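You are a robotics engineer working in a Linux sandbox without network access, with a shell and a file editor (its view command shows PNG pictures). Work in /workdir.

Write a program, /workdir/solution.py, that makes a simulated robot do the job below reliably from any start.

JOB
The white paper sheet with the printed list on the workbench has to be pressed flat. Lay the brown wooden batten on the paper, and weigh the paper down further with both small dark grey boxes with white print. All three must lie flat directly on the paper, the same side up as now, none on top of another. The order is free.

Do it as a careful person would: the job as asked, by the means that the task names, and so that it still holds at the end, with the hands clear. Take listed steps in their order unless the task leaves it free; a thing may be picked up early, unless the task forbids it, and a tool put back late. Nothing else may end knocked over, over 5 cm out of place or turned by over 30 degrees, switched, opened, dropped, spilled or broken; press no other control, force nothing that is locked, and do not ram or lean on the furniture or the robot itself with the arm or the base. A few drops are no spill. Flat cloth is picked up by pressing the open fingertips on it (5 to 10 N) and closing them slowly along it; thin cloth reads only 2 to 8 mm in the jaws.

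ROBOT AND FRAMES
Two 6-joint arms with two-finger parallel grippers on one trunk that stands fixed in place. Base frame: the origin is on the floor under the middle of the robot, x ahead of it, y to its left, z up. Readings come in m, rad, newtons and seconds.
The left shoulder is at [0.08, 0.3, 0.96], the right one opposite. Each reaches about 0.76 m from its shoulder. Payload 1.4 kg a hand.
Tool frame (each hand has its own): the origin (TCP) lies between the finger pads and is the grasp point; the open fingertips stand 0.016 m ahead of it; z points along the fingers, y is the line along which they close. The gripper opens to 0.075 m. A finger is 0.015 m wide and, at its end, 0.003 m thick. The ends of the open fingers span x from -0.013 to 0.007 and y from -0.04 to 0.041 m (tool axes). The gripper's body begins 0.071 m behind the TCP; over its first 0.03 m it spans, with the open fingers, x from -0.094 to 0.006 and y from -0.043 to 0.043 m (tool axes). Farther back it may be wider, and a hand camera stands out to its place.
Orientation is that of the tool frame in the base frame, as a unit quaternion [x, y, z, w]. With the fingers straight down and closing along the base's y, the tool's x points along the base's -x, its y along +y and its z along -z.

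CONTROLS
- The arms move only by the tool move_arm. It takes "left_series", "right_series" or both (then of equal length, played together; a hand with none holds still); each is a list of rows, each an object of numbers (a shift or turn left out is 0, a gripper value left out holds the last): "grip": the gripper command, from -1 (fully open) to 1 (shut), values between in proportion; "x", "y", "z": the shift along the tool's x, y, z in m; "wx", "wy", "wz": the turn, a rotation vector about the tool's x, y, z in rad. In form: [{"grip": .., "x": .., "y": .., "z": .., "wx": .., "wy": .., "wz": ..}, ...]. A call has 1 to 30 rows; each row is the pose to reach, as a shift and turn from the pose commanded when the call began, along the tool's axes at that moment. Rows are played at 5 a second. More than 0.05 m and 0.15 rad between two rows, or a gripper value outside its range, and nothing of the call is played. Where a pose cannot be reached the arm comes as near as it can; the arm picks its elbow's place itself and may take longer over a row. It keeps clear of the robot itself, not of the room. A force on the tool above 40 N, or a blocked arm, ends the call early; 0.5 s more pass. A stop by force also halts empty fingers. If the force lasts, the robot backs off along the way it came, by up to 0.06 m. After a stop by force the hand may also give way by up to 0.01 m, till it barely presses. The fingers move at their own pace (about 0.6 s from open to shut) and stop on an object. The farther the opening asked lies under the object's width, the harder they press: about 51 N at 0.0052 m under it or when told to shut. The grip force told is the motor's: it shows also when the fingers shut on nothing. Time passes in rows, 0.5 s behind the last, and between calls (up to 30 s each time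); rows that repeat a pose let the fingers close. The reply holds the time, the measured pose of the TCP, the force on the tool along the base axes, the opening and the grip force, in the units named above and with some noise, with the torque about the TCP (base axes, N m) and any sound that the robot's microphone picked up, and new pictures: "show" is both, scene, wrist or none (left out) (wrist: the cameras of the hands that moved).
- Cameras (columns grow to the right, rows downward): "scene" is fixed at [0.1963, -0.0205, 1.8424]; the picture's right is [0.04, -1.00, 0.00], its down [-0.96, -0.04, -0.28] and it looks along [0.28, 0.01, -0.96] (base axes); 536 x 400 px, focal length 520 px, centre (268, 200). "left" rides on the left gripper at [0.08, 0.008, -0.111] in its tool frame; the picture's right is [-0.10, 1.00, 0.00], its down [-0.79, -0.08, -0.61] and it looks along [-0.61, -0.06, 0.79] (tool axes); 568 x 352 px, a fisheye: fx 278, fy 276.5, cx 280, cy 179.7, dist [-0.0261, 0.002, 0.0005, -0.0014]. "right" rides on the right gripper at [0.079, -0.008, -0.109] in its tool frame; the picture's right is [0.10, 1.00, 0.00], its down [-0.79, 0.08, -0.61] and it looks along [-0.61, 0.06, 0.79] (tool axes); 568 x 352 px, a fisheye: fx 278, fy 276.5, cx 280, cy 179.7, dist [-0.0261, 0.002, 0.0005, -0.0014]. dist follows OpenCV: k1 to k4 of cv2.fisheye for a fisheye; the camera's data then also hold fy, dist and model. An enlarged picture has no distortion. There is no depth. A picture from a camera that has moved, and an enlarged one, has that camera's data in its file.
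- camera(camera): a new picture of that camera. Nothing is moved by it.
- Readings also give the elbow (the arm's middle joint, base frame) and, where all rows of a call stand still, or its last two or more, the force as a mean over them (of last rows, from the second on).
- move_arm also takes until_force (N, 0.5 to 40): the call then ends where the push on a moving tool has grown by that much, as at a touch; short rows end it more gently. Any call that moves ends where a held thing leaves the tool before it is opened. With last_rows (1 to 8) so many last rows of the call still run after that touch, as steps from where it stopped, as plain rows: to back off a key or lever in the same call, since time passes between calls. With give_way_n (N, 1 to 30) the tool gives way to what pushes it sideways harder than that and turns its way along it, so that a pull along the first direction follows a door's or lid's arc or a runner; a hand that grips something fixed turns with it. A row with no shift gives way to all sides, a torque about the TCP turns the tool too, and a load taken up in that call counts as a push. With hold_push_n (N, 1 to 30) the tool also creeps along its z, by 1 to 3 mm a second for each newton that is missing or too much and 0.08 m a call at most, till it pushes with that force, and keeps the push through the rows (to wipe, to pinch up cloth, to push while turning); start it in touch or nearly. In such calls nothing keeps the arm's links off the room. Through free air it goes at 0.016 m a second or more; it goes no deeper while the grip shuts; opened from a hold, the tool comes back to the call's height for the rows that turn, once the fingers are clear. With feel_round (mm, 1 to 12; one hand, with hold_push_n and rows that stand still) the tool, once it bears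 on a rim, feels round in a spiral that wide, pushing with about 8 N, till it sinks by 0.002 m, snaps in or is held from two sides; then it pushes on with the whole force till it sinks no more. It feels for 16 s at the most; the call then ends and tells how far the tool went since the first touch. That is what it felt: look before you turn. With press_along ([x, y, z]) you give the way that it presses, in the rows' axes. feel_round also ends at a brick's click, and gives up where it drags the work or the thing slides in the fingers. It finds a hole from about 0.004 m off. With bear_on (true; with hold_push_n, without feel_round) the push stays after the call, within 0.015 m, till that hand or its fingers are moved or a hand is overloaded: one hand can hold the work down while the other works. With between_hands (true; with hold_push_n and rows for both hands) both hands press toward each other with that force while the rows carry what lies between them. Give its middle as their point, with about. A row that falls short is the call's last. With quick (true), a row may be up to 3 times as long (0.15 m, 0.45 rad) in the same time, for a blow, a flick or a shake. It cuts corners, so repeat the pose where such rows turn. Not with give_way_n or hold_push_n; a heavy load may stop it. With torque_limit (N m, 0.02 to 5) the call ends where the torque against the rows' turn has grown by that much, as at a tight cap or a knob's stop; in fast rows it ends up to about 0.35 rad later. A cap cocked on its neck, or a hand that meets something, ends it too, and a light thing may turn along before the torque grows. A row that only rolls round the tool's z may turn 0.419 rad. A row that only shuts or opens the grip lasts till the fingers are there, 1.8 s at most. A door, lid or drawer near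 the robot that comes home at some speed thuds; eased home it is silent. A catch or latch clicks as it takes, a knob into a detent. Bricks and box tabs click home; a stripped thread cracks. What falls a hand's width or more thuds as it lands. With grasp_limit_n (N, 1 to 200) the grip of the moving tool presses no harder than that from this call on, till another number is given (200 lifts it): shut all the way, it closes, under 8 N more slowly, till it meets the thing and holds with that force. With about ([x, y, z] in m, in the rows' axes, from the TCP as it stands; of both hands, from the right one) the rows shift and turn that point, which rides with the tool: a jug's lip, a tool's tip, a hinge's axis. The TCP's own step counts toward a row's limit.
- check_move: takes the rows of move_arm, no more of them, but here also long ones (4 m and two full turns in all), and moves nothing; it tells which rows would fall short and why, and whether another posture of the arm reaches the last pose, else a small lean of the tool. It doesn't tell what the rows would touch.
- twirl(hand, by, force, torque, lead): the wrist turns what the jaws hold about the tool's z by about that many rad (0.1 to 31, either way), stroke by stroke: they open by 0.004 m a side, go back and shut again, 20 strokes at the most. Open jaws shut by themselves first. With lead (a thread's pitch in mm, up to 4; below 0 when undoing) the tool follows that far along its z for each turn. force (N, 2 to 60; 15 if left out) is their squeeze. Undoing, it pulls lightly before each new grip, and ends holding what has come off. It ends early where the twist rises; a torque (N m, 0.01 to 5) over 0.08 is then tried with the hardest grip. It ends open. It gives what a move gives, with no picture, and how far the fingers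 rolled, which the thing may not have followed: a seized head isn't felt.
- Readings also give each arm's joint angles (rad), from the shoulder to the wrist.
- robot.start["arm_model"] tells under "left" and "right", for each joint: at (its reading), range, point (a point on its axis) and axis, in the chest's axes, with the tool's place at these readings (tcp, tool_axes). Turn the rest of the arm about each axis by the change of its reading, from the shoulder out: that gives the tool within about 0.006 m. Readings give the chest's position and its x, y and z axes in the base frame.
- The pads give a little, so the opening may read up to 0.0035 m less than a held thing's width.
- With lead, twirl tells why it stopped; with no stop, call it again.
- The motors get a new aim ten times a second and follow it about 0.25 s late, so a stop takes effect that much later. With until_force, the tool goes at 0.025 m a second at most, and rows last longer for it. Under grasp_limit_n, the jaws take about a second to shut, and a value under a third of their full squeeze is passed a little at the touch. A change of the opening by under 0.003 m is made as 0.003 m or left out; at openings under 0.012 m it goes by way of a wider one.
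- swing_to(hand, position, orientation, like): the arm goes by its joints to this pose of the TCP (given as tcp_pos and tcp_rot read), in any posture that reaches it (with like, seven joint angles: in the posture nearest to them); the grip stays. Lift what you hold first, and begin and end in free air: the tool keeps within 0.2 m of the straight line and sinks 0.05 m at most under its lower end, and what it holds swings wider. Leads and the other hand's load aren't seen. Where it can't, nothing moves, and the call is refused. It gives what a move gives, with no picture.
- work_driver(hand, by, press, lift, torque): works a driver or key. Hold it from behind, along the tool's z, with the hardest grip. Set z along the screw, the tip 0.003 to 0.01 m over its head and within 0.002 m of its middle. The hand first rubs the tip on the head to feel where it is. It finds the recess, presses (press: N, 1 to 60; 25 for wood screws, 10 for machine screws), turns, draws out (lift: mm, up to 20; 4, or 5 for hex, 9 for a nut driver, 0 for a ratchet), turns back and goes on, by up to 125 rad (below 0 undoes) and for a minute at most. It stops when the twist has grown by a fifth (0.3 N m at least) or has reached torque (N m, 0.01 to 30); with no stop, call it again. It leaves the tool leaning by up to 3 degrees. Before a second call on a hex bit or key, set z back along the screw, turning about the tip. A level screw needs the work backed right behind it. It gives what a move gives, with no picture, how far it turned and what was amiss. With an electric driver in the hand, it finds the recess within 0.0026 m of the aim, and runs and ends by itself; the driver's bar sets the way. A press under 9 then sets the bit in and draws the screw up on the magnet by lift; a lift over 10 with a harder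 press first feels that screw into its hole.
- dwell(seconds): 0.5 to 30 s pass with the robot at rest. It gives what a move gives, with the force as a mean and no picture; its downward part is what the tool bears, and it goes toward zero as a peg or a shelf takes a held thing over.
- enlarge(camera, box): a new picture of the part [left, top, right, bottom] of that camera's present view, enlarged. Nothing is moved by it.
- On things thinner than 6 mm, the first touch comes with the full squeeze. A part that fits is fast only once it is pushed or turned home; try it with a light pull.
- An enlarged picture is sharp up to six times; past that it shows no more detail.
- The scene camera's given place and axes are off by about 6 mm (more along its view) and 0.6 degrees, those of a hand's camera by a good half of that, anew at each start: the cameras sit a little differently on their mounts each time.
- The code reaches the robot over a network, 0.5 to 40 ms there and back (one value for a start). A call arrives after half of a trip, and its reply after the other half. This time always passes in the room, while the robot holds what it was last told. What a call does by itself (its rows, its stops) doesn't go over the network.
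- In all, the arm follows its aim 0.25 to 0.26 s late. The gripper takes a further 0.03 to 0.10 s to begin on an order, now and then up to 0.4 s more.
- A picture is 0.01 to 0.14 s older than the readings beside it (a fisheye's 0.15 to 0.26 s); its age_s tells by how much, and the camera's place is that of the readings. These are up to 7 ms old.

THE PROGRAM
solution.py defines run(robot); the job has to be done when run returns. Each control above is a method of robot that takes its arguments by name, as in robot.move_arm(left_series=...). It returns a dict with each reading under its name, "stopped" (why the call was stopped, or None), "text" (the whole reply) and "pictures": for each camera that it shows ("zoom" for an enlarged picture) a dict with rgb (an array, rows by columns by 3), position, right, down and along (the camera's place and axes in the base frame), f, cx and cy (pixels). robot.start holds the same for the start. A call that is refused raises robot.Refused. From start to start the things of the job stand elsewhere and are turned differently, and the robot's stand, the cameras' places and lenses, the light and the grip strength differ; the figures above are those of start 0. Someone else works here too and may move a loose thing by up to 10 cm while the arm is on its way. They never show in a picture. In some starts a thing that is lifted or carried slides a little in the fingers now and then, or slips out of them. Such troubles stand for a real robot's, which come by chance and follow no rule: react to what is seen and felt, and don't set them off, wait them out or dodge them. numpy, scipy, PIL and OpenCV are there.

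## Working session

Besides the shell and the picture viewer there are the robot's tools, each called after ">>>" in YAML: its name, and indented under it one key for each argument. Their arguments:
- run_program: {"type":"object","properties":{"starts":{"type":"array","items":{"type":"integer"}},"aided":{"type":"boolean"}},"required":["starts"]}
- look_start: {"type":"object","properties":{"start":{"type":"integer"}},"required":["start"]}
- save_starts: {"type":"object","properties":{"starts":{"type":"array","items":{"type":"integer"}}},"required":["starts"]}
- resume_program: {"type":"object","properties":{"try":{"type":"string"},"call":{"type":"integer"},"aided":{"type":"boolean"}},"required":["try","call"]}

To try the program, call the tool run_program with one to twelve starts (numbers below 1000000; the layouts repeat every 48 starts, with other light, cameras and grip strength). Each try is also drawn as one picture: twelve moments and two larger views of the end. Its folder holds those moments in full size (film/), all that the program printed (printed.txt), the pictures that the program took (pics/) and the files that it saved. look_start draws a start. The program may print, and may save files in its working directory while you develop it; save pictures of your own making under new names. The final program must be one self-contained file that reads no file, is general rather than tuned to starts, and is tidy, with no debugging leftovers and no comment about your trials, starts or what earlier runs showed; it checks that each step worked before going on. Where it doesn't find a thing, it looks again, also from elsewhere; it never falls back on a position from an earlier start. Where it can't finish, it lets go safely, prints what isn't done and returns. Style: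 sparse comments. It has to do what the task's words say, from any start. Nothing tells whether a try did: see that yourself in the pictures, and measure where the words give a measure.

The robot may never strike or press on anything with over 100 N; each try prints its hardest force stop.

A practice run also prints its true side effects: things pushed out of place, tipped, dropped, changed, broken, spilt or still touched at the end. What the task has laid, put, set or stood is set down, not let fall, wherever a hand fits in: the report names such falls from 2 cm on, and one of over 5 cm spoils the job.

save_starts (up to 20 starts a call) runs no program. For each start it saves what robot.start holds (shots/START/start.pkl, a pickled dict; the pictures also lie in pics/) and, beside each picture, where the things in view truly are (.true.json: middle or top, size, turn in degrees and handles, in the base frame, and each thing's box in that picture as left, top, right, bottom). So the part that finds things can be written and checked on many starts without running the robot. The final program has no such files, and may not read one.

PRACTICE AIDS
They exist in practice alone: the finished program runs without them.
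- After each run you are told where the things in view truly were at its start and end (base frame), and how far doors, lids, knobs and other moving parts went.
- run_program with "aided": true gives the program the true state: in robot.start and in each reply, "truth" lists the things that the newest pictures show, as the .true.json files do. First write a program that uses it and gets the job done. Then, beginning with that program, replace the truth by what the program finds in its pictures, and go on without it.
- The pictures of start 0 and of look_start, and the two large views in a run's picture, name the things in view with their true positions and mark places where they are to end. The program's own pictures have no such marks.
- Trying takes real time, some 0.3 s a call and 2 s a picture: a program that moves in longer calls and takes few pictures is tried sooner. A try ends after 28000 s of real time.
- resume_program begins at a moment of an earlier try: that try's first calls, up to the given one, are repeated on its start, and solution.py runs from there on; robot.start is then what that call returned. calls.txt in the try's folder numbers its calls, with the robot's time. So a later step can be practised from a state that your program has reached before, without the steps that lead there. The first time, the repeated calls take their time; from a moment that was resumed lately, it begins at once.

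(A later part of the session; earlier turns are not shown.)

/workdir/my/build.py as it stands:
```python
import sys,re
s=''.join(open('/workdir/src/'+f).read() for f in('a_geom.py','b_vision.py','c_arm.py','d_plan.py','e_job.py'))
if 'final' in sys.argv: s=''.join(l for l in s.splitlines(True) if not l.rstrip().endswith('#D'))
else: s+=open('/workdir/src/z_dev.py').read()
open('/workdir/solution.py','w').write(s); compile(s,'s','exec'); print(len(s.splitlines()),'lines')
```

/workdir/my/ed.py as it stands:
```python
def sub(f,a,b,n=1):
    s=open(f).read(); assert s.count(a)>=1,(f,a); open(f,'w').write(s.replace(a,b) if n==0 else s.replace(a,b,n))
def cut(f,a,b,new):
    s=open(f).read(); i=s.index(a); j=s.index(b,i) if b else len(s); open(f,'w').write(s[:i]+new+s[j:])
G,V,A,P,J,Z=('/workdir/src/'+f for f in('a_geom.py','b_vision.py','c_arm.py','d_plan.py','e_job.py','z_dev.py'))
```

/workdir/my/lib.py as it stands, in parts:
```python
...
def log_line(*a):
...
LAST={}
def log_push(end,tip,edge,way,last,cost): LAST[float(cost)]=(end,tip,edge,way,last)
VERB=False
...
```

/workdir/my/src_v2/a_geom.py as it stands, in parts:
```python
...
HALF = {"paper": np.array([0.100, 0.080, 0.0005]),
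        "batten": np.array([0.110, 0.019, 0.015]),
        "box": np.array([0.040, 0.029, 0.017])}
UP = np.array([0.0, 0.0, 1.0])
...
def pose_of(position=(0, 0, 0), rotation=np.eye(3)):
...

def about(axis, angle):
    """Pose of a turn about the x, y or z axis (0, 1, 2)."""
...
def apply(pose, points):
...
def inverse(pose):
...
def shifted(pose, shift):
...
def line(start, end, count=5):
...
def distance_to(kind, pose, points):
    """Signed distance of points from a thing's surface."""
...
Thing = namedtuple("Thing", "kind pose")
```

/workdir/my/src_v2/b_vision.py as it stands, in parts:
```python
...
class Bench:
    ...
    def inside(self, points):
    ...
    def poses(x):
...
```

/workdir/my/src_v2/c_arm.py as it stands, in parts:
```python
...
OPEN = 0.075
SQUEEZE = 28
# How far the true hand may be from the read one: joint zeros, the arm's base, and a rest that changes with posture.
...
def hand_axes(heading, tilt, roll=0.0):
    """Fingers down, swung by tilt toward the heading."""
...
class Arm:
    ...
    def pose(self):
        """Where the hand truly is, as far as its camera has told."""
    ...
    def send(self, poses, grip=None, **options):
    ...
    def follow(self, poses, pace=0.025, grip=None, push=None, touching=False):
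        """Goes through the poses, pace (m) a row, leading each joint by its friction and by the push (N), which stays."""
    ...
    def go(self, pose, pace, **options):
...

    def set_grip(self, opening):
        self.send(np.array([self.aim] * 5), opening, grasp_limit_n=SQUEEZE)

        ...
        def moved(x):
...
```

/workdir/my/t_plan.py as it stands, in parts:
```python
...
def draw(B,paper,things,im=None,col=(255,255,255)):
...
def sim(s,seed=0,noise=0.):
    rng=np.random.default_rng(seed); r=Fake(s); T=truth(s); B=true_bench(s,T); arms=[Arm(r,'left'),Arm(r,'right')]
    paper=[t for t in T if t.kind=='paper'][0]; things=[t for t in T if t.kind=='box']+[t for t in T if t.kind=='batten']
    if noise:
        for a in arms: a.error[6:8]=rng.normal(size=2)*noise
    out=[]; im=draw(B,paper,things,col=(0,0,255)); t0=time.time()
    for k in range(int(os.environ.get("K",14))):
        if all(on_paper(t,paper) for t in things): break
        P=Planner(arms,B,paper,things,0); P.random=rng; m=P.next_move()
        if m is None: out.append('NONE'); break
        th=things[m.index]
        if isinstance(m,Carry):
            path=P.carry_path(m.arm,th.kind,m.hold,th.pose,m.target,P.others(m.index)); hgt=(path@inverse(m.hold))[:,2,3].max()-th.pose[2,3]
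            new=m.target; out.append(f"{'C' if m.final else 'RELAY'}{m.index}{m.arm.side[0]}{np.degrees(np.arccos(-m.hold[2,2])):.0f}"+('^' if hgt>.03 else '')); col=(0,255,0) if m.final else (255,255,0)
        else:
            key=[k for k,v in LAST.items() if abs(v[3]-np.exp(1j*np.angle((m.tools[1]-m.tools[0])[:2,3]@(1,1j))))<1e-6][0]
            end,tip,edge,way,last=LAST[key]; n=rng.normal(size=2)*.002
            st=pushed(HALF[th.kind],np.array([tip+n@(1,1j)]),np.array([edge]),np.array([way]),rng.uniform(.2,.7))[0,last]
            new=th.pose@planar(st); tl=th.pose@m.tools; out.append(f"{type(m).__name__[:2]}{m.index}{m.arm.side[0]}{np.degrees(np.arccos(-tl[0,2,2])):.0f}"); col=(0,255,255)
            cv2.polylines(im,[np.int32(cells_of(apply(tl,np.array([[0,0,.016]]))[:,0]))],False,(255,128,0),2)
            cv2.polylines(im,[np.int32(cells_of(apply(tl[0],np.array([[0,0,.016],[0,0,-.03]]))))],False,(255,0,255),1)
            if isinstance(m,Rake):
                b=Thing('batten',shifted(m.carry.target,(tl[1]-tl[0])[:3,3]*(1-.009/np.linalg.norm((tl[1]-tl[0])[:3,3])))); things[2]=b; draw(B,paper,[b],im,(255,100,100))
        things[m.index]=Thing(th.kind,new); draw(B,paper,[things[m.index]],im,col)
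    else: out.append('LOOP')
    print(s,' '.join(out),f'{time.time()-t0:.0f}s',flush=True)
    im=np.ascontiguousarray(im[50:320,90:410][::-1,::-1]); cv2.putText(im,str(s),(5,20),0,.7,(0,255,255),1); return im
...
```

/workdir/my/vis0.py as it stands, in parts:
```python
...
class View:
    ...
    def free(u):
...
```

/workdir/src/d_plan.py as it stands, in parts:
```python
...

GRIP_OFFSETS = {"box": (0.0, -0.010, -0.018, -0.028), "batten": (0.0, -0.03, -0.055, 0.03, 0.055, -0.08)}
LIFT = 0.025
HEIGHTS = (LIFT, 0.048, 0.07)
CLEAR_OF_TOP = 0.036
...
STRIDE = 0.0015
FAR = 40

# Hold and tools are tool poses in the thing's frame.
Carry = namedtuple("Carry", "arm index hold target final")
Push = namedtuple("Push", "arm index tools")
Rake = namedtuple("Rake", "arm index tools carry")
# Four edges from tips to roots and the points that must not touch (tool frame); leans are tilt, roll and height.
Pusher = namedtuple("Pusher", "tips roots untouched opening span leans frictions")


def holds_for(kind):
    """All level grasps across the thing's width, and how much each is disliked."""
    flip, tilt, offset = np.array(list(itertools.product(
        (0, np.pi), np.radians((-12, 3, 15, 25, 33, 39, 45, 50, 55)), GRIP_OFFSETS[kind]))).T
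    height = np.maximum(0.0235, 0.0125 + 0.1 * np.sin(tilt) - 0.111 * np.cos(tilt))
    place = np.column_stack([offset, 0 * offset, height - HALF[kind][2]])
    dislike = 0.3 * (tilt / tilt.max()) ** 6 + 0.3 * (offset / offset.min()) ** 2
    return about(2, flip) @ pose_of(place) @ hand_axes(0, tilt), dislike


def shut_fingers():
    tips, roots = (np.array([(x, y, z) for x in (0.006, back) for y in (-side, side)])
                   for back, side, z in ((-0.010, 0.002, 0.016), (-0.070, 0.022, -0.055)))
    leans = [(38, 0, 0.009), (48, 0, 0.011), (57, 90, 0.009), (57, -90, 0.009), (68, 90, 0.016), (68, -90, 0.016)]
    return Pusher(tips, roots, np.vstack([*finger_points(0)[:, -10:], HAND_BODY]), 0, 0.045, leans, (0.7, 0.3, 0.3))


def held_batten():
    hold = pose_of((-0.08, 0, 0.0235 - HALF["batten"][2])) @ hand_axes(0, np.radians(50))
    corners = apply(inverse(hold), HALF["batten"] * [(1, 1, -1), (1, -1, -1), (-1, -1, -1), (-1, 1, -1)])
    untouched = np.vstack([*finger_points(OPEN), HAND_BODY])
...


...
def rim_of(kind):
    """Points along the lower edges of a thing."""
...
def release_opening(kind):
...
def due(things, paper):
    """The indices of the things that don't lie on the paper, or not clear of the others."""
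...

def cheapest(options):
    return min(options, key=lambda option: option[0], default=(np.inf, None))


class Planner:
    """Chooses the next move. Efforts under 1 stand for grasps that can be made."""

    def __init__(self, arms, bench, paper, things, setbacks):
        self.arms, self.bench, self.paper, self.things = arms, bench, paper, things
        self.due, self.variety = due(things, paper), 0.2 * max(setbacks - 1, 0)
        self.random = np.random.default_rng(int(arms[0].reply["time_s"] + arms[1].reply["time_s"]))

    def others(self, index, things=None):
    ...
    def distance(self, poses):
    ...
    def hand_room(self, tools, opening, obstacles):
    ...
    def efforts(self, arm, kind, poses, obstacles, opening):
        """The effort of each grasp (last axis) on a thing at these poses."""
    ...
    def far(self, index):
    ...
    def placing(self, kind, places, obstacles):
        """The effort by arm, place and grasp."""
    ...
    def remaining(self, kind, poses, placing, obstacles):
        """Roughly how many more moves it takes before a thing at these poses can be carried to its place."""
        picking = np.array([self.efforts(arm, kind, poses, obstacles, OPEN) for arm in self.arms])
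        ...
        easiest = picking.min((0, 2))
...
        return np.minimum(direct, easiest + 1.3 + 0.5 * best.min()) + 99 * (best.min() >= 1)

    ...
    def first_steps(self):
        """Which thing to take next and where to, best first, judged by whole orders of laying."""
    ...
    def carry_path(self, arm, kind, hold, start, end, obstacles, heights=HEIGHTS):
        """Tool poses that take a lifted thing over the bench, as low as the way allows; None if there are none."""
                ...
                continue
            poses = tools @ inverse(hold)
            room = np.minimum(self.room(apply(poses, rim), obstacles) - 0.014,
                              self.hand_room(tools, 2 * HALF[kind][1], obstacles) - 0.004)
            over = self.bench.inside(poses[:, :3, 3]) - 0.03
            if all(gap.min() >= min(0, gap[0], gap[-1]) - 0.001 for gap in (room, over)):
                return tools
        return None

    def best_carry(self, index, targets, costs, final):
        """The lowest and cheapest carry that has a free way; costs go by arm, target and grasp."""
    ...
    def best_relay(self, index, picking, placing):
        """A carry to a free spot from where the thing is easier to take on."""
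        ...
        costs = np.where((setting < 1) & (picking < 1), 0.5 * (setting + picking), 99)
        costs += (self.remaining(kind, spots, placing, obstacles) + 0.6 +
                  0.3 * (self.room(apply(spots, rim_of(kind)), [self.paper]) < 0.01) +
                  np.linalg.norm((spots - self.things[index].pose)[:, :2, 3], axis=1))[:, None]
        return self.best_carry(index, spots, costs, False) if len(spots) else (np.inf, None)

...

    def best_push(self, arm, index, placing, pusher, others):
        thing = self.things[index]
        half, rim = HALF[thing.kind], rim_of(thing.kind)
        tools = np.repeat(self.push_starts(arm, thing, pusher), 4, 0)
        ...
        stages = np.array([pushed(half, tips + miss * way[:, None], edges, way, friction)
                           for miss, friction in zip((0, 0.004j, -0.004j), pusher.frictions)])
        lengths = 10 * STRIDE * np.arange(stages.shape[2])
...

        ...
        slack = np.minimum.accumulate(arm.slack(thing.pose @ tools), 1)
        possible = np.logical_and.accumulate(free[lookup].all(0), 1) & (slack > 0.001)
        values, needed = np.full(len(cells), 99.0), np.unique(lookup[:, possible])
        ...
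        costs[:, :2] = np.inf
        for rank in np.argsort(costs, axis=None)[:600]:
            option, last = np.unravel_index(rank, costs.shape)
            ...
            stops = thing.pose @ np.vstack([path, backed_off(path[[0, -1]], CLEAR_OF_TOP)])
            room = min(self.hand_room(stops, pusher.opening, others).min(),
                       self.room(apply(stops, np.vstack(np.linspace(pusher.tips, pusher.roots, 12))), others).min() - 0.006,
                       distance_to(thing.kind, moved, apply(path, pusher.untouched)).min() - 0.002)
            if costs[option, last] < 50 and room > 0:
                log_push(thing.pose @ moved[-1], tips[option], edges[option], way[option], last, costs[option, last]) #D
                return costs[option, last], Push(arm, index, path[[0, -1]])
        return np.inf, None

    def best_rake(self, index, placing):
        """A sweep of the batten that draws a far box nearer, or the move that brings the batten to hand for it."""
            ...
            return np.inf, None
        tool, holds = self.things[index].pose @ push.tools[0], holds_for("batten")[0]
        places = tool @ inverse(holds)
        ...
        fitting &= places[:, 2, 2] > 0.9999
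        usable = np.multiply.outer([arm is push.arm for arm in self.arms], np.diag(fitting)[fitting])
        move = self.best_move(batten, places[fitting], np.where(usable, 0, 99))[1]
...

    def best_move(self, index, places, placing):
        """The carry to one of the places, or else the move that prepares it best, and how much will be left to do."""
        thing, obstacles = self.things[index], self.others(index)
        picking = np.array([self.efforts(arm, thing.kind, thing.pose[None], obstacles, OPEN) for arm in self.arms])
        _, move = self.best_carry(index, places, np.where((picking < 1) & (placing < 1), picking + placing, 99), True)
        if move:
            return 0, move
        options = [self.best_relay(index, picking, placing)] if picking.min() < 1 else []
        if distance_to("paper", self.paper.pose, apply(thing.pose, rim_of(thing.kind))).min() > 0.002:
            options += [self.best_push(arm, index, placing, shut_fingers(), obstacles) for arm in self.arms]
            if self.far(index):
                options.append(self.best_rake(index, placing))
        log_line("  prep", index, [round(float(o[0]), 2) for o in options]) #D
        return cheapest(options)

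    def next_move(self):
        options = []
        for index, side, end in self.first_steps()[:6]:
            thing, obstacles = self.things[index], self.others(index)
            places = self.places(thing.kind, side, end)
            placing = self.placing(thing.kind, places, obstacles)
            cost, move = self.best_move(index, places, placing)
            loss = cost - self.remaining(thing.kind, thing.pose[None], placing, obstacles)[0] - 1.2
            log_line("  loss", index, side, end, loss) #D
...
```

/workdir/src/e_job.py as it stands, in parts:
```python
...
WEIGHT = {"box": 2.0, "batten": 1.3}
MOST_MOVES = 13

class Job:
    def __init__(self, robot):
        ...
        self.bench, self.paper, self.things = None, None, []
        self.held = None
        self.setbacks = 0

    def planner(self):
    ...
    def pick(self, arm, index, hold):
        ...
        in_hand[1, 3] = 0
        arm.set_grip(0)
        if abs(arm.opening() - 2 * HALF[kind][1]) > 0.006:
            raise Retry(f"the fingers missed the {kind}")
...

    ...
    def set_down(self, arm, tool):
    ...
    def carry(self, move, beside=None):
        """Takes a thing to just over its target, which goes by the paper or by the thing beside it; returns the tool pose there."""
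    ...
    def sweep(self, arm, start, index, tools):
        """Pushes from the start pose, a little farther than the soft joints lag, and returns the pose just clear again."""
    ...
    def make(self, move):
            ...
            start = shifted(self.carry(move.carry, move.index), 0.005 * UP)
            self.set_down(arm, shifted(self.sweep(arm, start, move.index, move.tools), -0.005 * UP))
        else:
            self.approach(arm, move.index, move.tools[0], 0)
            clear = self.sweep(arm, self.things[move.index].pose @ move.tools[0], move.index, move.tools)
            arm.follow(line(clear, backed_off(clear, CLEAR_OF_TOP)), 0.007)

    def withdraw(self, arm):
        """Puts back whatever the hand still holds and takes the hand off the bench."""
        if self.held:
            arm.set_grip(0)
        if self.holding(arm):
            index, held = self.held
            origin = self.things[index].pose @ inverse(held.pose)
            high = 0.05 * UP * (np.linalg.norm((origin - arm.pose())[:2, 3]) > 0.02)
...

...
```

```bash
cd /workdir/my; cat > /tmp/e.py <<'E'
from ed import *
sub(P,'"tips roots untouched opening span leans frictions"','"tips roots untouched borne opening span leans"')
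sub(P,'0, 0.045, leans, (0.7, 0.3, 0.3))','np.zeros((0, 3)), 0, 0.045, leans)')
sub(P,'''    return Pusher(corners, np.roll(corners, 1, 0), untouched, release_opening("batten"), 0.12, [(50, 0, 0)], (0.8, 0.6, 0.6))''',
'''    return Pusher(corners, np.roll(corners, 1, 0), untouched, corners.mean(0)[None], release_opening("batten"), 0.12,
                  [(50, 0, 0)])''')
sub(P,'# Four edges from tips to roots and the points that must not touch (tool frame); leans are tilt, roll and height.','''# In the tool frame: four edges from tips to roots, points that must not touch, and points that must stay over the bench.
# Leans are the ways to hold it: tilt and roll (degrees), and height over the bench.''')
sub(P,'zip((0, 0.004j, -0.004j), pusher.frictions)','((0, 0.2), (0.004j, 0.07), (-0.004j, 0.07))')
sub(P,'''        possible = np.logical_and.accumulate(free[lookup].all(0), 1) & (slack > 0.001)''','''        over = self.bench.inside(apply(thing.pose @ tools, pusher.borne)).min(-1, initial=1)
        possible = np.logical_and.accumulate(free[lookup].all(0) & (over > 0.025), 1) & (slack > 0.001)''')
sub('/workdir/my/t_plan.py','rng.uniform(.2,.7)','rng.uniform(.0,.2)')
sub('/workdir/my/t_plan.py',"P{m.index}","P{m.index}") if 0 else None
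E
PYTHONPATH=. python3 /tmp/e.py; cat > two.sh <<'E'
#!/bin/bash
# usage: two.sh "a b" "c d"
(OMP_NUM_THREADS=1 python3 t_plan.py p0.png $1 > p0.txt &  OMP_NUM_THREADS=1 python3 t_plan.py p1.png $2 > p1.txt; wait); cut -c1-170 p0.txt p1.txt
python3 - <<'F'
import cv2,numpy as np
a=np.vstack([cv2.imread(f)[:270,:640] for f in('p0.png','p1.png')]); cv2.imwrite('t.png',cv2.resize(a,None,fx=2,fy=2,interpolation=cv2.INTER_NEAREST))
F
E
chmod +x two.sh; ./two.sh "12 36" "39 45"
```

```text
12 RELAY2r33 Ra1l50 Pu1l68 Pu1l57 Pu1l57 Pu1l68 Pu1l68 Pu1l57 Pu1l57 Pu1l57 Pu1l57 Pu1l68 Pu1l57 Pu1l68 LOOP 47s
36 Pu1l68 Pu1l68 Pu1l68 Pu1l68 Pu1l57 Pu1l57 Pu1l57 Pu1l57 Pu1l57 Pu1l57 Pu1l57 Pu1l57 Pu1l57 Pu1l57 LOOP 76sTraceback (most recent call last):
  File "/workdir/my/t_plan.py", line 38, in <module>
    ims=[sim(int(s),noise=float(os.environ.get('N',0))) for s in sys.argv[2:]]
         ~~~^^^^^^^^^^^^^^^^^^^^^^^^^^^^^^^^^^^^^^^^^^^
  File "/workdir/my/t_plan.py", line 24, in sim
    key=[k for k,v in LAST.items() if abs(v[3]-np.exp(1j*np.angle((m.tools[1]-m.tools[0])[:2,3]@(1,1j))))<1e-6][0]
        ~~~~~~~~~~~~~~~~~~~~~~~~~~~~~~~~~~~~~~~~~~~~~~~~~~~~~~~~~~~~~~~~~~~~~~~~~~~~~~~~~~~~~~~~~~~~~~~~~~~~~~~^^^
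IndexError: list index out of range
```

View /workdir/my/t.png

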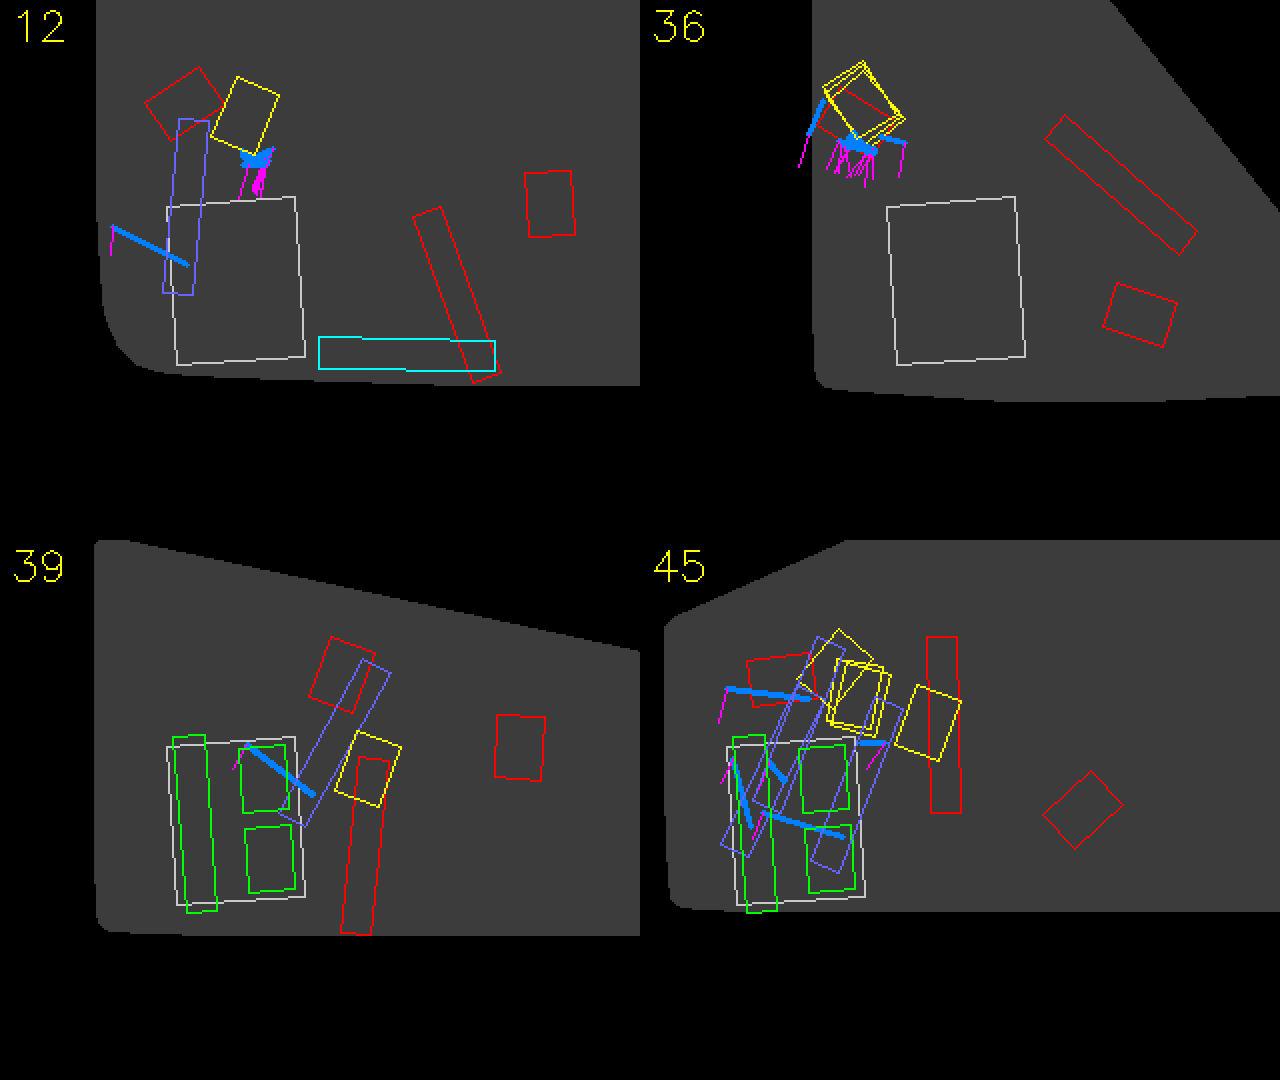

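```bash
cd /workdir/my; cat > /tmp/e.py <<'E'
from ed import *
sub(P,'FAR = 40\n','')
sub(P,'Push = namedtuple("Push", "arm index tools")\nRake = namedtuple("Rake", "arm index tools carry")','Push = namedtuple("Push", "arm index tools after")\nRake = namedtuple("Rake", "arm index tools after carry")')
sub(P,'points that must stay over the bench','points best kept over the bench')
sub(P,'''        easiest += (easiest >= 1) * FAR * np.maximum(self.distance(poses) - 0.64, 0)
''','''        easiest += (easiest >= 1) * np.interp(self.distance(poses), (0.64, 0.71, 1.01), (0, 2.8, 35))
''')
sub(P,'''        self.due, self.variety = due(things, paper), 0.2 * max(setbacks - 1, 0)
''','''        self.due = due(things, paper)
        self.variety, self.least_gain = 0.2 * max(setbacks - 1, 0), 0.15 - 0.2 * max(setbacks - 1, 0)
''')
cut(P,'        costs += (self.remaining(kind, spots','        return self.best_carry(index, spots','''        left = self.remaining(kind, np.vstack([self.things[index].pose[None], spots]), placing, obstacles)
        costs += (np.where(left[0] - left[1:] > self.least_gain, left[1:], 99) + 0.6 +
                  0.3 * (self.room(apply(spots, rim_of(kind)), [self.paper]) < 0.01) +
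                  np.linalg.norm((spots - self.things[index].pose)[:, :2, 3], axis=1))[:, None]
''')
sub(P,'''    def best_push(self, arm, index, placing, pusher, others):
        thing = self.things[index]
''','''    def best_push(self, arm, index, placing, pusher, obstacles):
        thing, others = self.things[index], self.others(index)
''')
cut(P,'        over = self.bench.inside(apply(thing.pose @ tools','        for rank in np.argsort(costs, axis=None)[:600]','''        possible = np.logical_and.accumulate(free[lookup].all(0), 1) & (slack > 0.001)
        values, needed = np.full(len(cells), 99.0), np.unique(lookup[:, possible])
        for part in np.array_split(needed, 1 + len(needed) // 200):
            values[part] = self.remaining(thing.kind, poses[part], placing, others)
        left = values[lookup].mean(0)
        costs = np.where(possible & (left[:, :1] - left > self.least_gain), left, np.inf)
        costs += 0.7 + 3 * lengths + 0.3 * (1 + tools[..., 2, 2]) + 12 * np.maximum(0.025 - slack, 0)
        costs += 0.6 * (self.bench.inside(apply(thing.pose @ tools[:, :1], pusher.borne)) < 0.02).any(-1)
        costs += self.variety * self.random.random((len(costs), 1))
        costs[:, :2] = np.inf
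''')
cut(P,'            room = min(self.hand_room(stops','                       distance_to(thing.kind, moved','''            sides = apply(stops, np.vstack(np.linspace(pusher.tips, pusher.roots, 12)))
            room = min(self.hand_room(stops, pusher.opening, obstacles).min(), self.room(sides, obstacles).min() - 0.006,
''')
sub(P,'Push(arm, index, path[[0, -1]])','Push(arm, index, path[[0, -1]], thing.pose @ moved[-1])')
cut(P,'    def best_rake','        tool, holds = ','''    def best_rake(self, arm, index, placing):
        """A sweep of the batten that draws a far box nearer, or the move that brings the batten to hand for it."""
        batten = len(self.things) - 1
        cost, push = self.best_push(arm, index, placing, held_batten(), self.others(index)[:-1])
        if not push or self.things[batten].kind != "batten":
            return np.inf, None
''')
cut(P,'        usable = np.multiply','    def best_move','''        usable = np.multiply.outer([other is arm for other in self.arms], np.diag(fitting)[fitting])
        move = self.best_move(batten, places[fitting], np.where(usable, 0, 99))
        if isinstance(move, Carry) and move.final:
            return cost + 0.6, Rake(*push, move)
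        return cost + 1.2 if move else np.inf, move

''')
cut(P,'    def best_move',None,'''    def best_move(self, index, places, placing):
        """The carry to one of the places, or else the move that prepares it best, or None."""
        thing, obstacles = self.things[index], self.others(index)
        picking = np.array([self.efforts(arm, thing.kind, thing.pose[None], obstacles, OPEN) for arm in self.arms])
        _, move = self.best_carry(index, places, np.where((picking < 1) & (placing < 1), picking + placing, 99), True)
        if move:
            return move
        options = [self.best_relay(index, picking, placing)] if picking.min() < 1 else []
        if distance_to("paper", self.paper.pose, apply(thing.pose, rim_of(thing.kind))).min() > 0.002:
            options += [self.best_push(arm, index, placing, shut_fingers(), obstacles) for arm in self.arms]
            options += [self.best_rake(arm, index, placing) for arm in self.arms if self.far(index)]
        log_line("  prep", index, [round(float(o[0]), 2) for o in options]) #D
        return min(options, key=lambda option: option[0], default=(np.inf, None))[1]

    def next_move(self):
        for index, side, end in self.first_steps()[:6]:
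            kind = self.things[index].kind
            places = self.places(kind, side, end)
            move = self.best_move(index, places, self.placing(kind, places, self.others(index)))
            if move:
                return move
        return None
''')
cut(P,'def cheapest','class Planner','')

sub(J,'''            self.set_down(arm, shifted(self.sweep(arm, start, move.index, move.tools), -0.005 * UP))
''','''            self.sweep(arm, start, move.index, move.tools)
            self.things[move.index] = Thing("box", move.after)
            arm.go(start, 0.012)
''')
cut(J,'            origin = self.things[index].pose @ inverse(held.pose)','        self.held = None\n        if 0.02','''            hold, origin, planner = inverse(held.pose), self.things[index].pose, self.planner()
            if np.linalg.norm((origin @ hold - arm.pose())[:2, 3]) > 0.02:
                path = planner.carry_path(arm, held.kind, hold, arm.pose() @ held.pose, origin, planner.others(index))
                if path is None:
                    path = shifted(np.array([arm.pose(), *line(arm.pose(), origin @ hold, 10)]), 0.05 * UP)
                arm.follow(path, 0.015, push=WEIGHT[held.kind] * UP)
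            self.set_down(arm, origin @ hold)
''')
T='/workdir/my/t_plan.py'
cut(T,'            if isinstance(m,Rake):','        things[m.index]=Thing','''            if isinstance(m,Rake): draw(B,paper,[Thing('batten',m.carry.target)],im,(255,100,100))
''')
sub('/workdir/my/lib.py','LAST[float(cost)]=','LAST[len(LAST)]=')
sub(T,'<1e-6][0]','<1e-6][-1]')
sub(T,"P=Planner(arms,B,paper,things,0); P.random=rng; m=P.next_move()\n        if m is None: out.append('NONE'); break","P=Planner(arms,B,paper,things,sb); P.random=rng; m=P.next_move()\n        if m is None:\n            out.append('NONE'); sb+=1\n            if sb>4: break\n            continue\n        sb=0")
sub(T,'t0=time.time()','t0=time.time(); sb=0')
E
PYTHONPATH=. python3 /tmp/e.py; ./two.sh "12 36" "39 45"
```

```text
12 RELAY2r39 Ra1l50 Ra1l50 Ra1l50 Ra1l50 Ra1l50 C0r50^ C1l55 C0l39 C2l50 34s
36 Pu1l68 Pu1l68 RELAY2r55^ Pu1l68 Pu1l68 Pu1l68 Ra1l50 C2r45 Ra1l50 Ra1l50 Ra1l50 Ra1l50 Ra1r50 Pu1l68 LOOP 61s
39 Ra1r50 Ra1l50 Ra1l50 Pu1l68 C0r55^ C0l45 C2l45 C1l55^ 25s
45 Pu1l57 Ra1l50 Ra1l50 C2l50 C1l55 C0l55 23s
```

View /workdir/my/t.png

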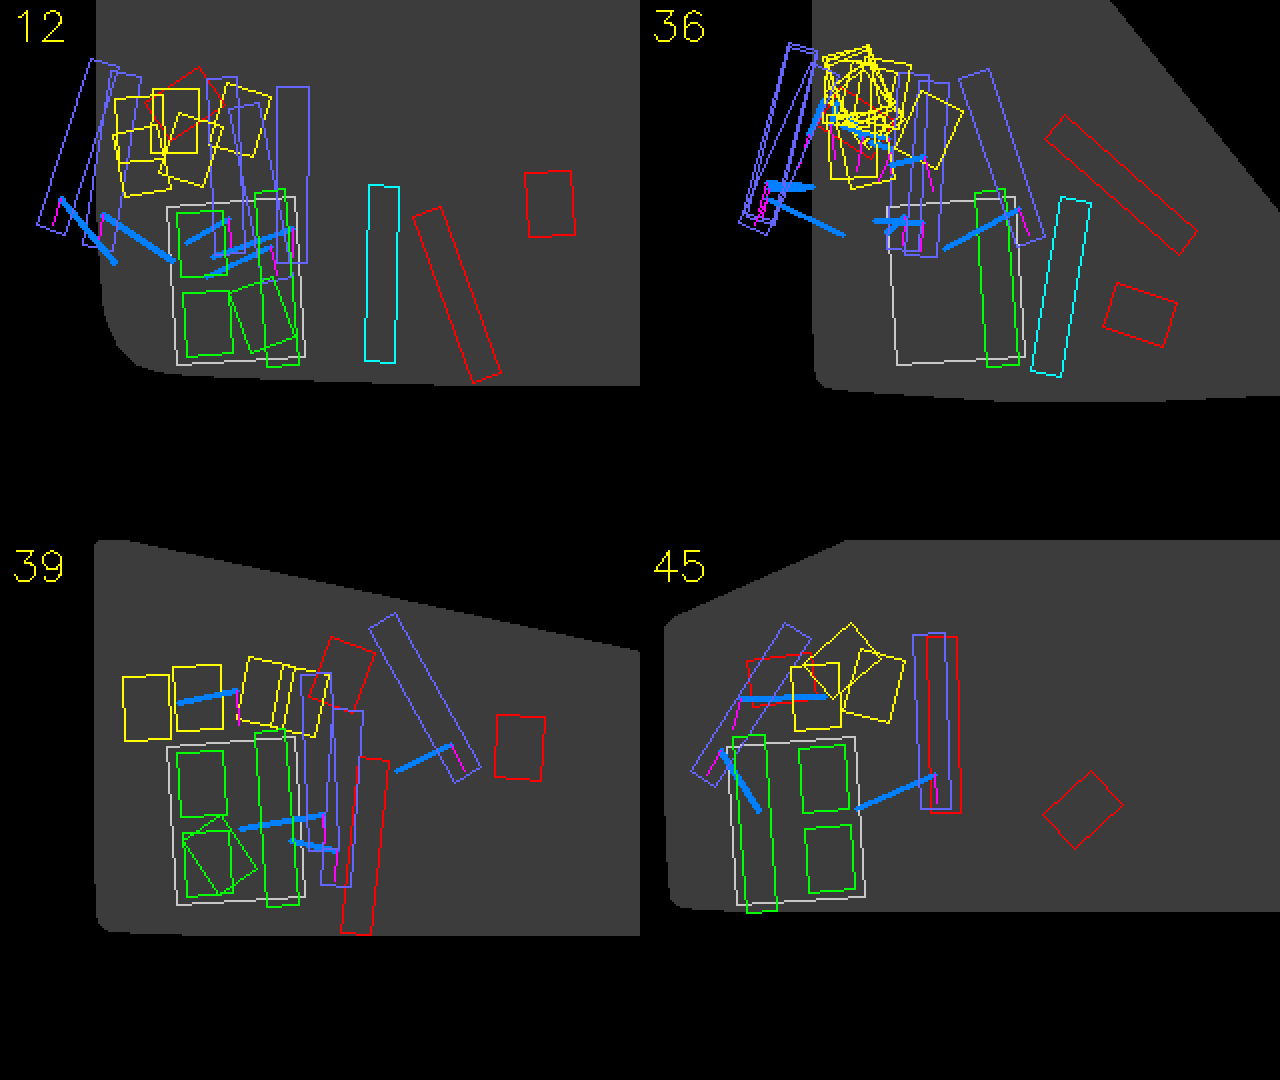

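```bash
cd /workdir/my; cat > /tmp/e.py <<'E'
from ed import *
sub(P,'0.03, 0.055, -0.08)}','0.03, 0.055, -0.075, -0.095)}')
sub(P,'''        easiest += (easiest >= 1) * np.interp(self.distance(poses), (0.64, 0.71, 1.01), (0, 2.8, 35))
''','''        distance = self.distance(poses) - HALF[kind][0] + HALF["box"][0]
        easiest = np.where(easiest < 1, easiest, np.maximum(easiest, np.interp(distance, (0.72, 0.75), (0, 5))) +
                           np.interp(distance, (0.64, 0.71, 1.01), (0, 2.8, 30)))
''')
cut(P,'def holds_for','def shut_fingers','''def hold_at(kind, flip, tilt, offset):
    """A level grasp across the thing's width, as low as the hand's camera lets it be."""
    height = np.maximum(0.0235, 0.0125 + 0.1 * np.sin(tilt) - 0.111 * np.cos(tilt))
    return about(2, flip) @ pose_of(np.stack([offset, 0 * offset, height - HALF[kind][2]], -1)) @ hand_axes(0, tilt)


def holds_for(kind):
    """All grasps on a thing, and how much each is disliked."""
    flip, tilt, offset = np.array(list(itertools.product((0, np.pi), GRIP_TILTS, GRIP_OFFSETS[kind]))).T
    return hold_at(kind, flip, tilt, offset), 0.3 * (tilt / tilt.max()) ** 6 + 0.3 * (offset / offset.min()) ** 2


''')
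sub(P,'LIFT = 0.025\n','GRIP_TILTS = np.radians((-12, 3, 15, 25, 33, 39, 45, 50, 55))\nLIFT = 0.025\n')
sub(P,'''pose_of((-0.08, 0, 0.0235 - HALF["batten"][2])) @ hand_axes(0, np.radians(50))''','''hold_at("batten", 0, GRIP_TILTS[-1], GRIP_OFFSETS["batten"][-1])''')
sub(P,'[(50, 0, 0)])','[(np.degrees(GRIP_TILTS[-1]), 0, 0)])')
cut(P,'        tool, holds = self.things[index].pose @ push.tools[0]','        if isinstance(move, Carry) and move.final','''        holds = holds_for("batten")[0]
        ends = [len(holds) // 2 - 1, len(holds) - 1]
        usable = np.full((len(self.arms), len(ends), len(holds)), 99)
        usable[self.arms.index(arm), (0, 1), ends] = 0
        move = self.best_move(batten, self.things[index].pose @ push.tools[0] @ inverse(holds[ends]), usable)
''')
sub(A,'SQUEEZE = 28','SQUEEZE = {"box": 28, "batten": 45}')
sub(A,'''    def set_grip(self, opening):
        self.send(np.array([self.aim] * 5), opening, grasp_limit_n=SQUEEZE)''','''    def set_grip(self, opening, kind="box"):
        self.send(np.array([self.aim] * 5), opening, grasp_limit_n=SQUEEZE[kind])''')
sub(J,'''        arm.set_grip(0)
        if abs(''','''        arm.set_grip(0, kind)
        if abs(''')
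sub(J,'''        if self.held:
            arm.set_grip(0)
''','''        if self.held:
            arm.set_grip(0, self.held[1].kind)
''')
E
PYTHONPATH=. python3 /tmp/e.py; K=18 ./two.sh "12 45" "36 39"
```

```text
12 RELAY2r39 Ra1l55 Ra1r55 C2r50 C1l55 RELAY0r50 C0l39^ 27s
45 Pu1l57 Ra1l55 Ra1l55 C1l55 C2l50 C0l55^ 30s
36 Pu1l68 Ra1r55 Pu1l57 Pu1l57 RELAY2r50 Ra1l55 Pu1l68 Ra1r55 Pu1l68 C2r45 C0r45^ C0l50 C1l55^ 60s
39 Ra1r55 Ra1l55 Ra1l55 Pu1l68 C2l45 C0r50 C0l50 C1l55^ 27s
```

View /workdir/my/t.png

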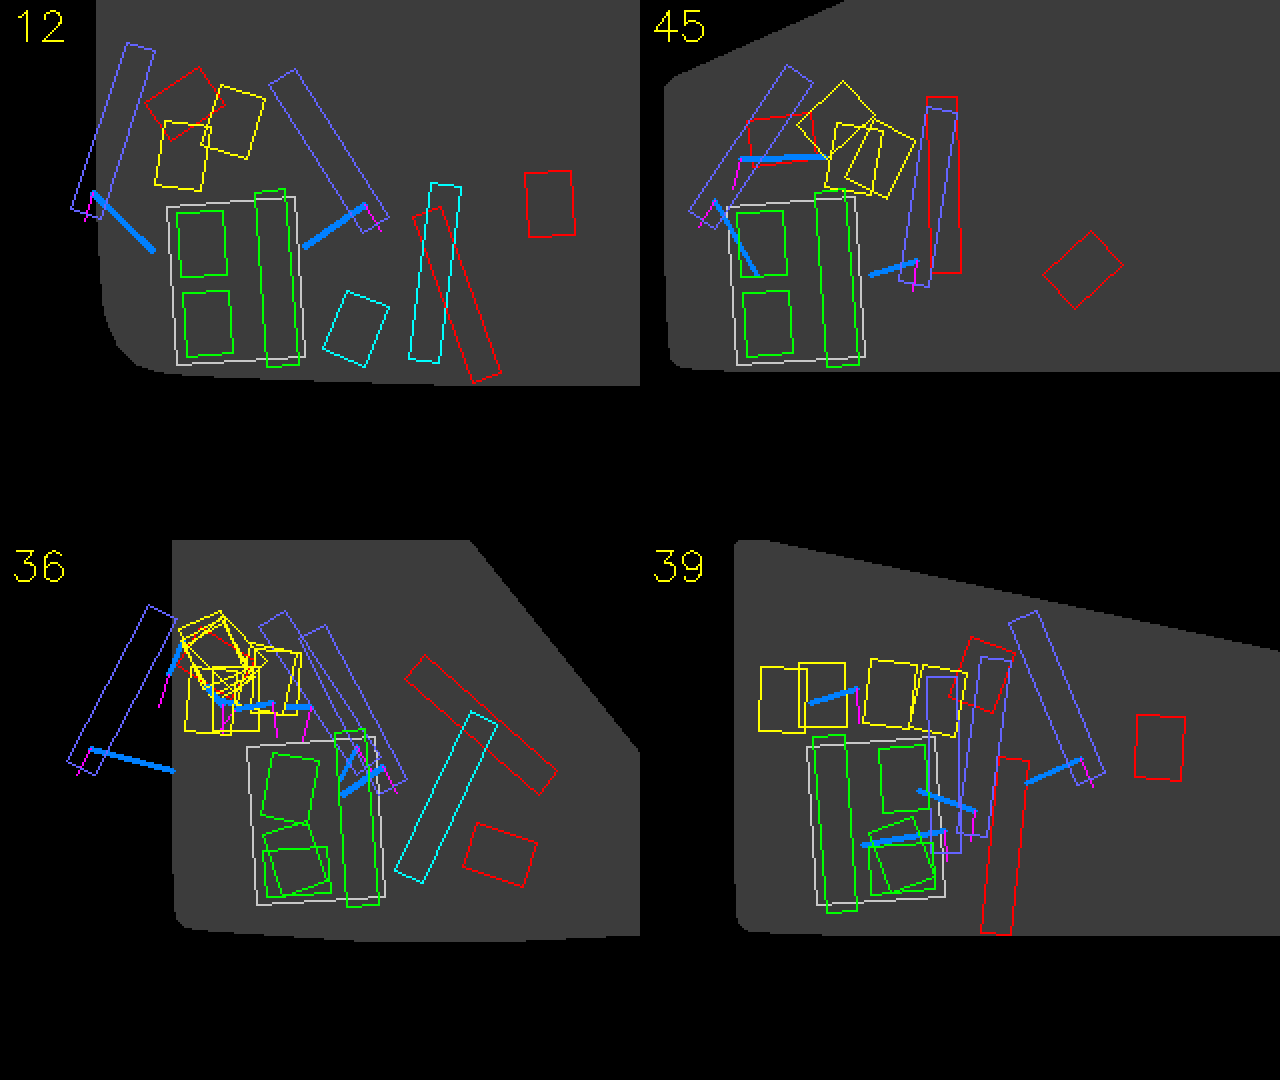

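```bash
cd /workdir/my; cat > /tmp/e.py <<'E'
from ed import *
sub(P,'''            room = np.minimum(self.room(apply(poses, rim), obstacles) - 0.014,
                              self.hand_room(tools, 2 * HALF[kind][1], obstacles) - 0.004)
            over = self.bench.inside(poses[:, :3, 3]) - 0.03
            if all(gap.min() >= min(0, gap[0], gap[-1]) - 0.001 for gap in (room, over)):
''','''            room = np.minimum(self.room(apply(poses, rim), obstacles) - 0.014,
                              self.hand_room(tools, 2 * HALF[kind][1], obstacles) - 0.004)
            beside = self.room(apply(poses, rim) * (1, 1, 0), []) - 0.01
            over = self.bench.inside(poses[:, :3, 3]) - 0.03
            if all(gap.min() >= min(0, gap[0], gap[-1]) - 0.001 for gap in (room, beside, over)):
''')
sub(J,'MOST_MOVES = 13','MOST_MOVES = 20')
E
PYTHONPATH=. python3 /tmp/e.py; cd ..; python3 my/build.py
```

```text
1415 lines
```

>>> run_program:
  starts: [12,36,45]
  aided: true

```text
start 12: the program ran to its end; ended at 590 s after 232 calls; force stops 0; side effects: none; picture: runs/018_start12/film.png
truly, at the start (base frame, m): rough batten middle [0.581, -0.146, 0.895], turned -160.0 degrees; punch list middle [0.598, 0.13, 0.881], its own corners [[0.493, 0.203, 0.88], [0.504, 0.043, 0.88], [0.703, 0.057, 0.88], [0.692, 0.217, 0.88]], 100% lying open; one-inch brad box middle [0.695, -0.262, 0.897], turned 4.0 degrees; one-inch brad box middle [0.82, 0.194, 0.897], turned 124.0 degrees; moisture meter button middle [0.692, -0.551, 0.909], slid to -0.0 (shut 0.0, open 0.003); moisture meter middle [0.712, -0.551, 0.893], turned -90.0 degrees; laser measure button middle [0.706, -0.62, 0.911], slid to -0.0 (shut 0.0, open 0.003)
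truly, at the end (base frame, m): rough batten middle [0.599, 0.181, 0.895], turned -176.0 degrees; punch list middle [0.599, 0.13, 0.88], its own corners [[0.495, 0.204, 0.88], [0.504, 0.044, 0.88], [0.704, 0.056, 0.88], [0.694, 0.216, 0.88]], 100% lying open; one-inch brad box middle [0.553, 0.097, 0.897], turned 19.0 degrees; one-inch brad box middle [0.65, 0.095, 0.897], turned -176.0 degrees
truly, parts that move: moisture meter button slides from 0 (shut) to 3 (open) mm: -0 at the start, -0 to -0 on the way, -0 at the end; laser measure button slides from 0 (shut) to 3 (open) mm: -0 at the start, -0 to -0 on the way, -0 at the end; radio volume knob turns from 0 (shut) to 240 (open) degrees: 0 at the start, 0 to 0 on the way, 0 at the end; radio tuning knob turns from 0 (shut) to 240 (open) degrees: 60 at the start, 60 to 60 on the way, 60 at the end; radio aerial turns from 0 (shut) to 90 (open) degrees: -0 at the start, -0 to -0 on the way, -0 at the end
The batten and both boxes lie on the paper.

start 36: the program ran to its end; ended at 602 s after 210 calls; force stops 0; side effects: none; picture: runs/018_start36/film.png
truly, at the start (base frame, m): rough batten middle [0.719, -0.177, 0.895], turned 49.0 degrees; punch list middle [0.598, 0.03, 0.881], its own corners [[0.493, 0.103, 0.88], [0.504, -0.057, 0.88], [0.703, -0.043, 0.88], [0.692, 0.117, 0.88]], 100% lying open; one-inch brad box middle [0.556, -0.2, 0.897], turned -108.0 degrees; one-inch brad box middle [0.796, 0.155, 0.897], turned 58.0 degrees; moisture meter button middle [0.727, -0.59, 0.909], slid to -0.0 (shut 0.0, open 0.003); moisture meter middle [0.747, -0.59, 0.893], turned -90.0 degrees
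truly, at the end (base frame, m): rough batten middle [0.724, -0.172, 0.895], turned 48.0 degrees; punch list middle [0.598, 0.03, 0.881], its own corners [[0.493, 0.103, 0.88], [0.504, -0.057, 0.88], [0.703, -0.043, 0.88], [0.692, 0.117, 0.88]], 100% lying open; one-inch brad box middle [0.556, -0.2, 0.897], turned -108.0 degrees; one-inch brad box middle [0.843, 0.161, 0.897], turned 4.0 degrees
truly, parts that move: moisture meter button slides from 0 (shut) to 3 (open) mm: -0 at the start, -0 to -0 on the way, -0 at the end; radio volume knob turns from 0 (shut) to 240 (open) degrees: 0 at the start, 0 to 0 on the way, 0 at the end; radio aerial turns from 0 (shut) to 90 (open) degrees: -0 at the start, -0 to -0 on the way, -0 at the end; radio tuning knob turns from 0 (shut) to 240 (open) degrees: 60 at the start, 60 to 60 on the way, 60 at the end
Trying anew: the box is not where it was
Not done: a box does not lie on the paper; a box does not lie on the paper; a batten does not lie on the paper.

start 45: the program ran to its end; ended at 1060 s after 409 calls; force stops 0; side effects: none; picture: runs/018_start45/film.png
truly, at the start (base frame, m): rough batten middle [0.719, 0.045, 0.895], turned -179.0 degrees; punch list middle [0.598, 0.23, 0.881], its own corners [[0.493, 0.303, 0.88], [0.504, 0.143, 0.88], [0.703, 0.157, 0.88], [0.692, 0.317, 0.88]], 100% lying open; one-inch brad box middle [0.613, -0.129, 0.897], turned 133.0 degrees; one-inch brad box middle [0.774, 0.247, 0.897], turned -83.0 degrees; screwdriver middle [0.56, -0.68, 0.892], turned -90.0 degrees; laser measure button middle [0.706, -0.52, 0.911], slid to -0.0 (shut 0.0, open 0.003); moisture meter button middle [0.767, -0.39, 0.909], slid to -0.0 (shut 0.0, open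 0.003); laser measure middle [0.72, -0.52, 0.894], turned -90.0 degrees; moisture meter middle [0.787, -0.39, 0.893], turned -90.0 degrees
truly, at the end (base frame, m): rough batten middle [0.596, 0.279, 0.895], turned -176.0 degrees; punch list middle [0.599, 0.23, 0.88], its own corners [[0.494, 0.302, 0.88], [0.506, 0.142, 0.88], [0.705, 0.157, 0.88], [0.693, 0.317, 0.88]], 100% lying open; one-inch brad box middle [0.652, 0.196, 0.897], turned -176.0 degrees; one-inch brad box middle [0.551, 0.187, 0.897], turned 3.0 degrees; screwdriver middle [0.56, -0.68, 0.892], turned -90.0 degrees
truly, parts that move: laser measure button slides from 0 (shut) to 3 (open) mm: -0 at the start, -0 to -0 on the way, -0 at the end; moisture meter button slides from 0 (shut) to 3 (open) mm: -0 at the start, -0 to -0 on the way, -0 at the end; radio volume knob turns from 0 (shut) to 240 (open) degrees: 0 at the start, 0 to 0 on the way, 0 at the end; radio tuning knob turns from 0 (shut) to 240 (open) degrees: 60 at the start, 60 to 60 on the way, 60 at the end; radio aerial turns from 0 (shut) to 90 (open) degrees: -0 at the start, -0 to -0 on the way, -0 at the end; outlet reset button slides from 0 (shut) to 3 (open) mm: -0 at the start, -0 to -0 on the way, -0 at the end
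Trying anew: the batten is not where it was
Trying anew: the box is not where it was
Trying anew: the box is not where it was
Trying anew: the box is not where it was
The batten and both boxes lie on the paper.
```

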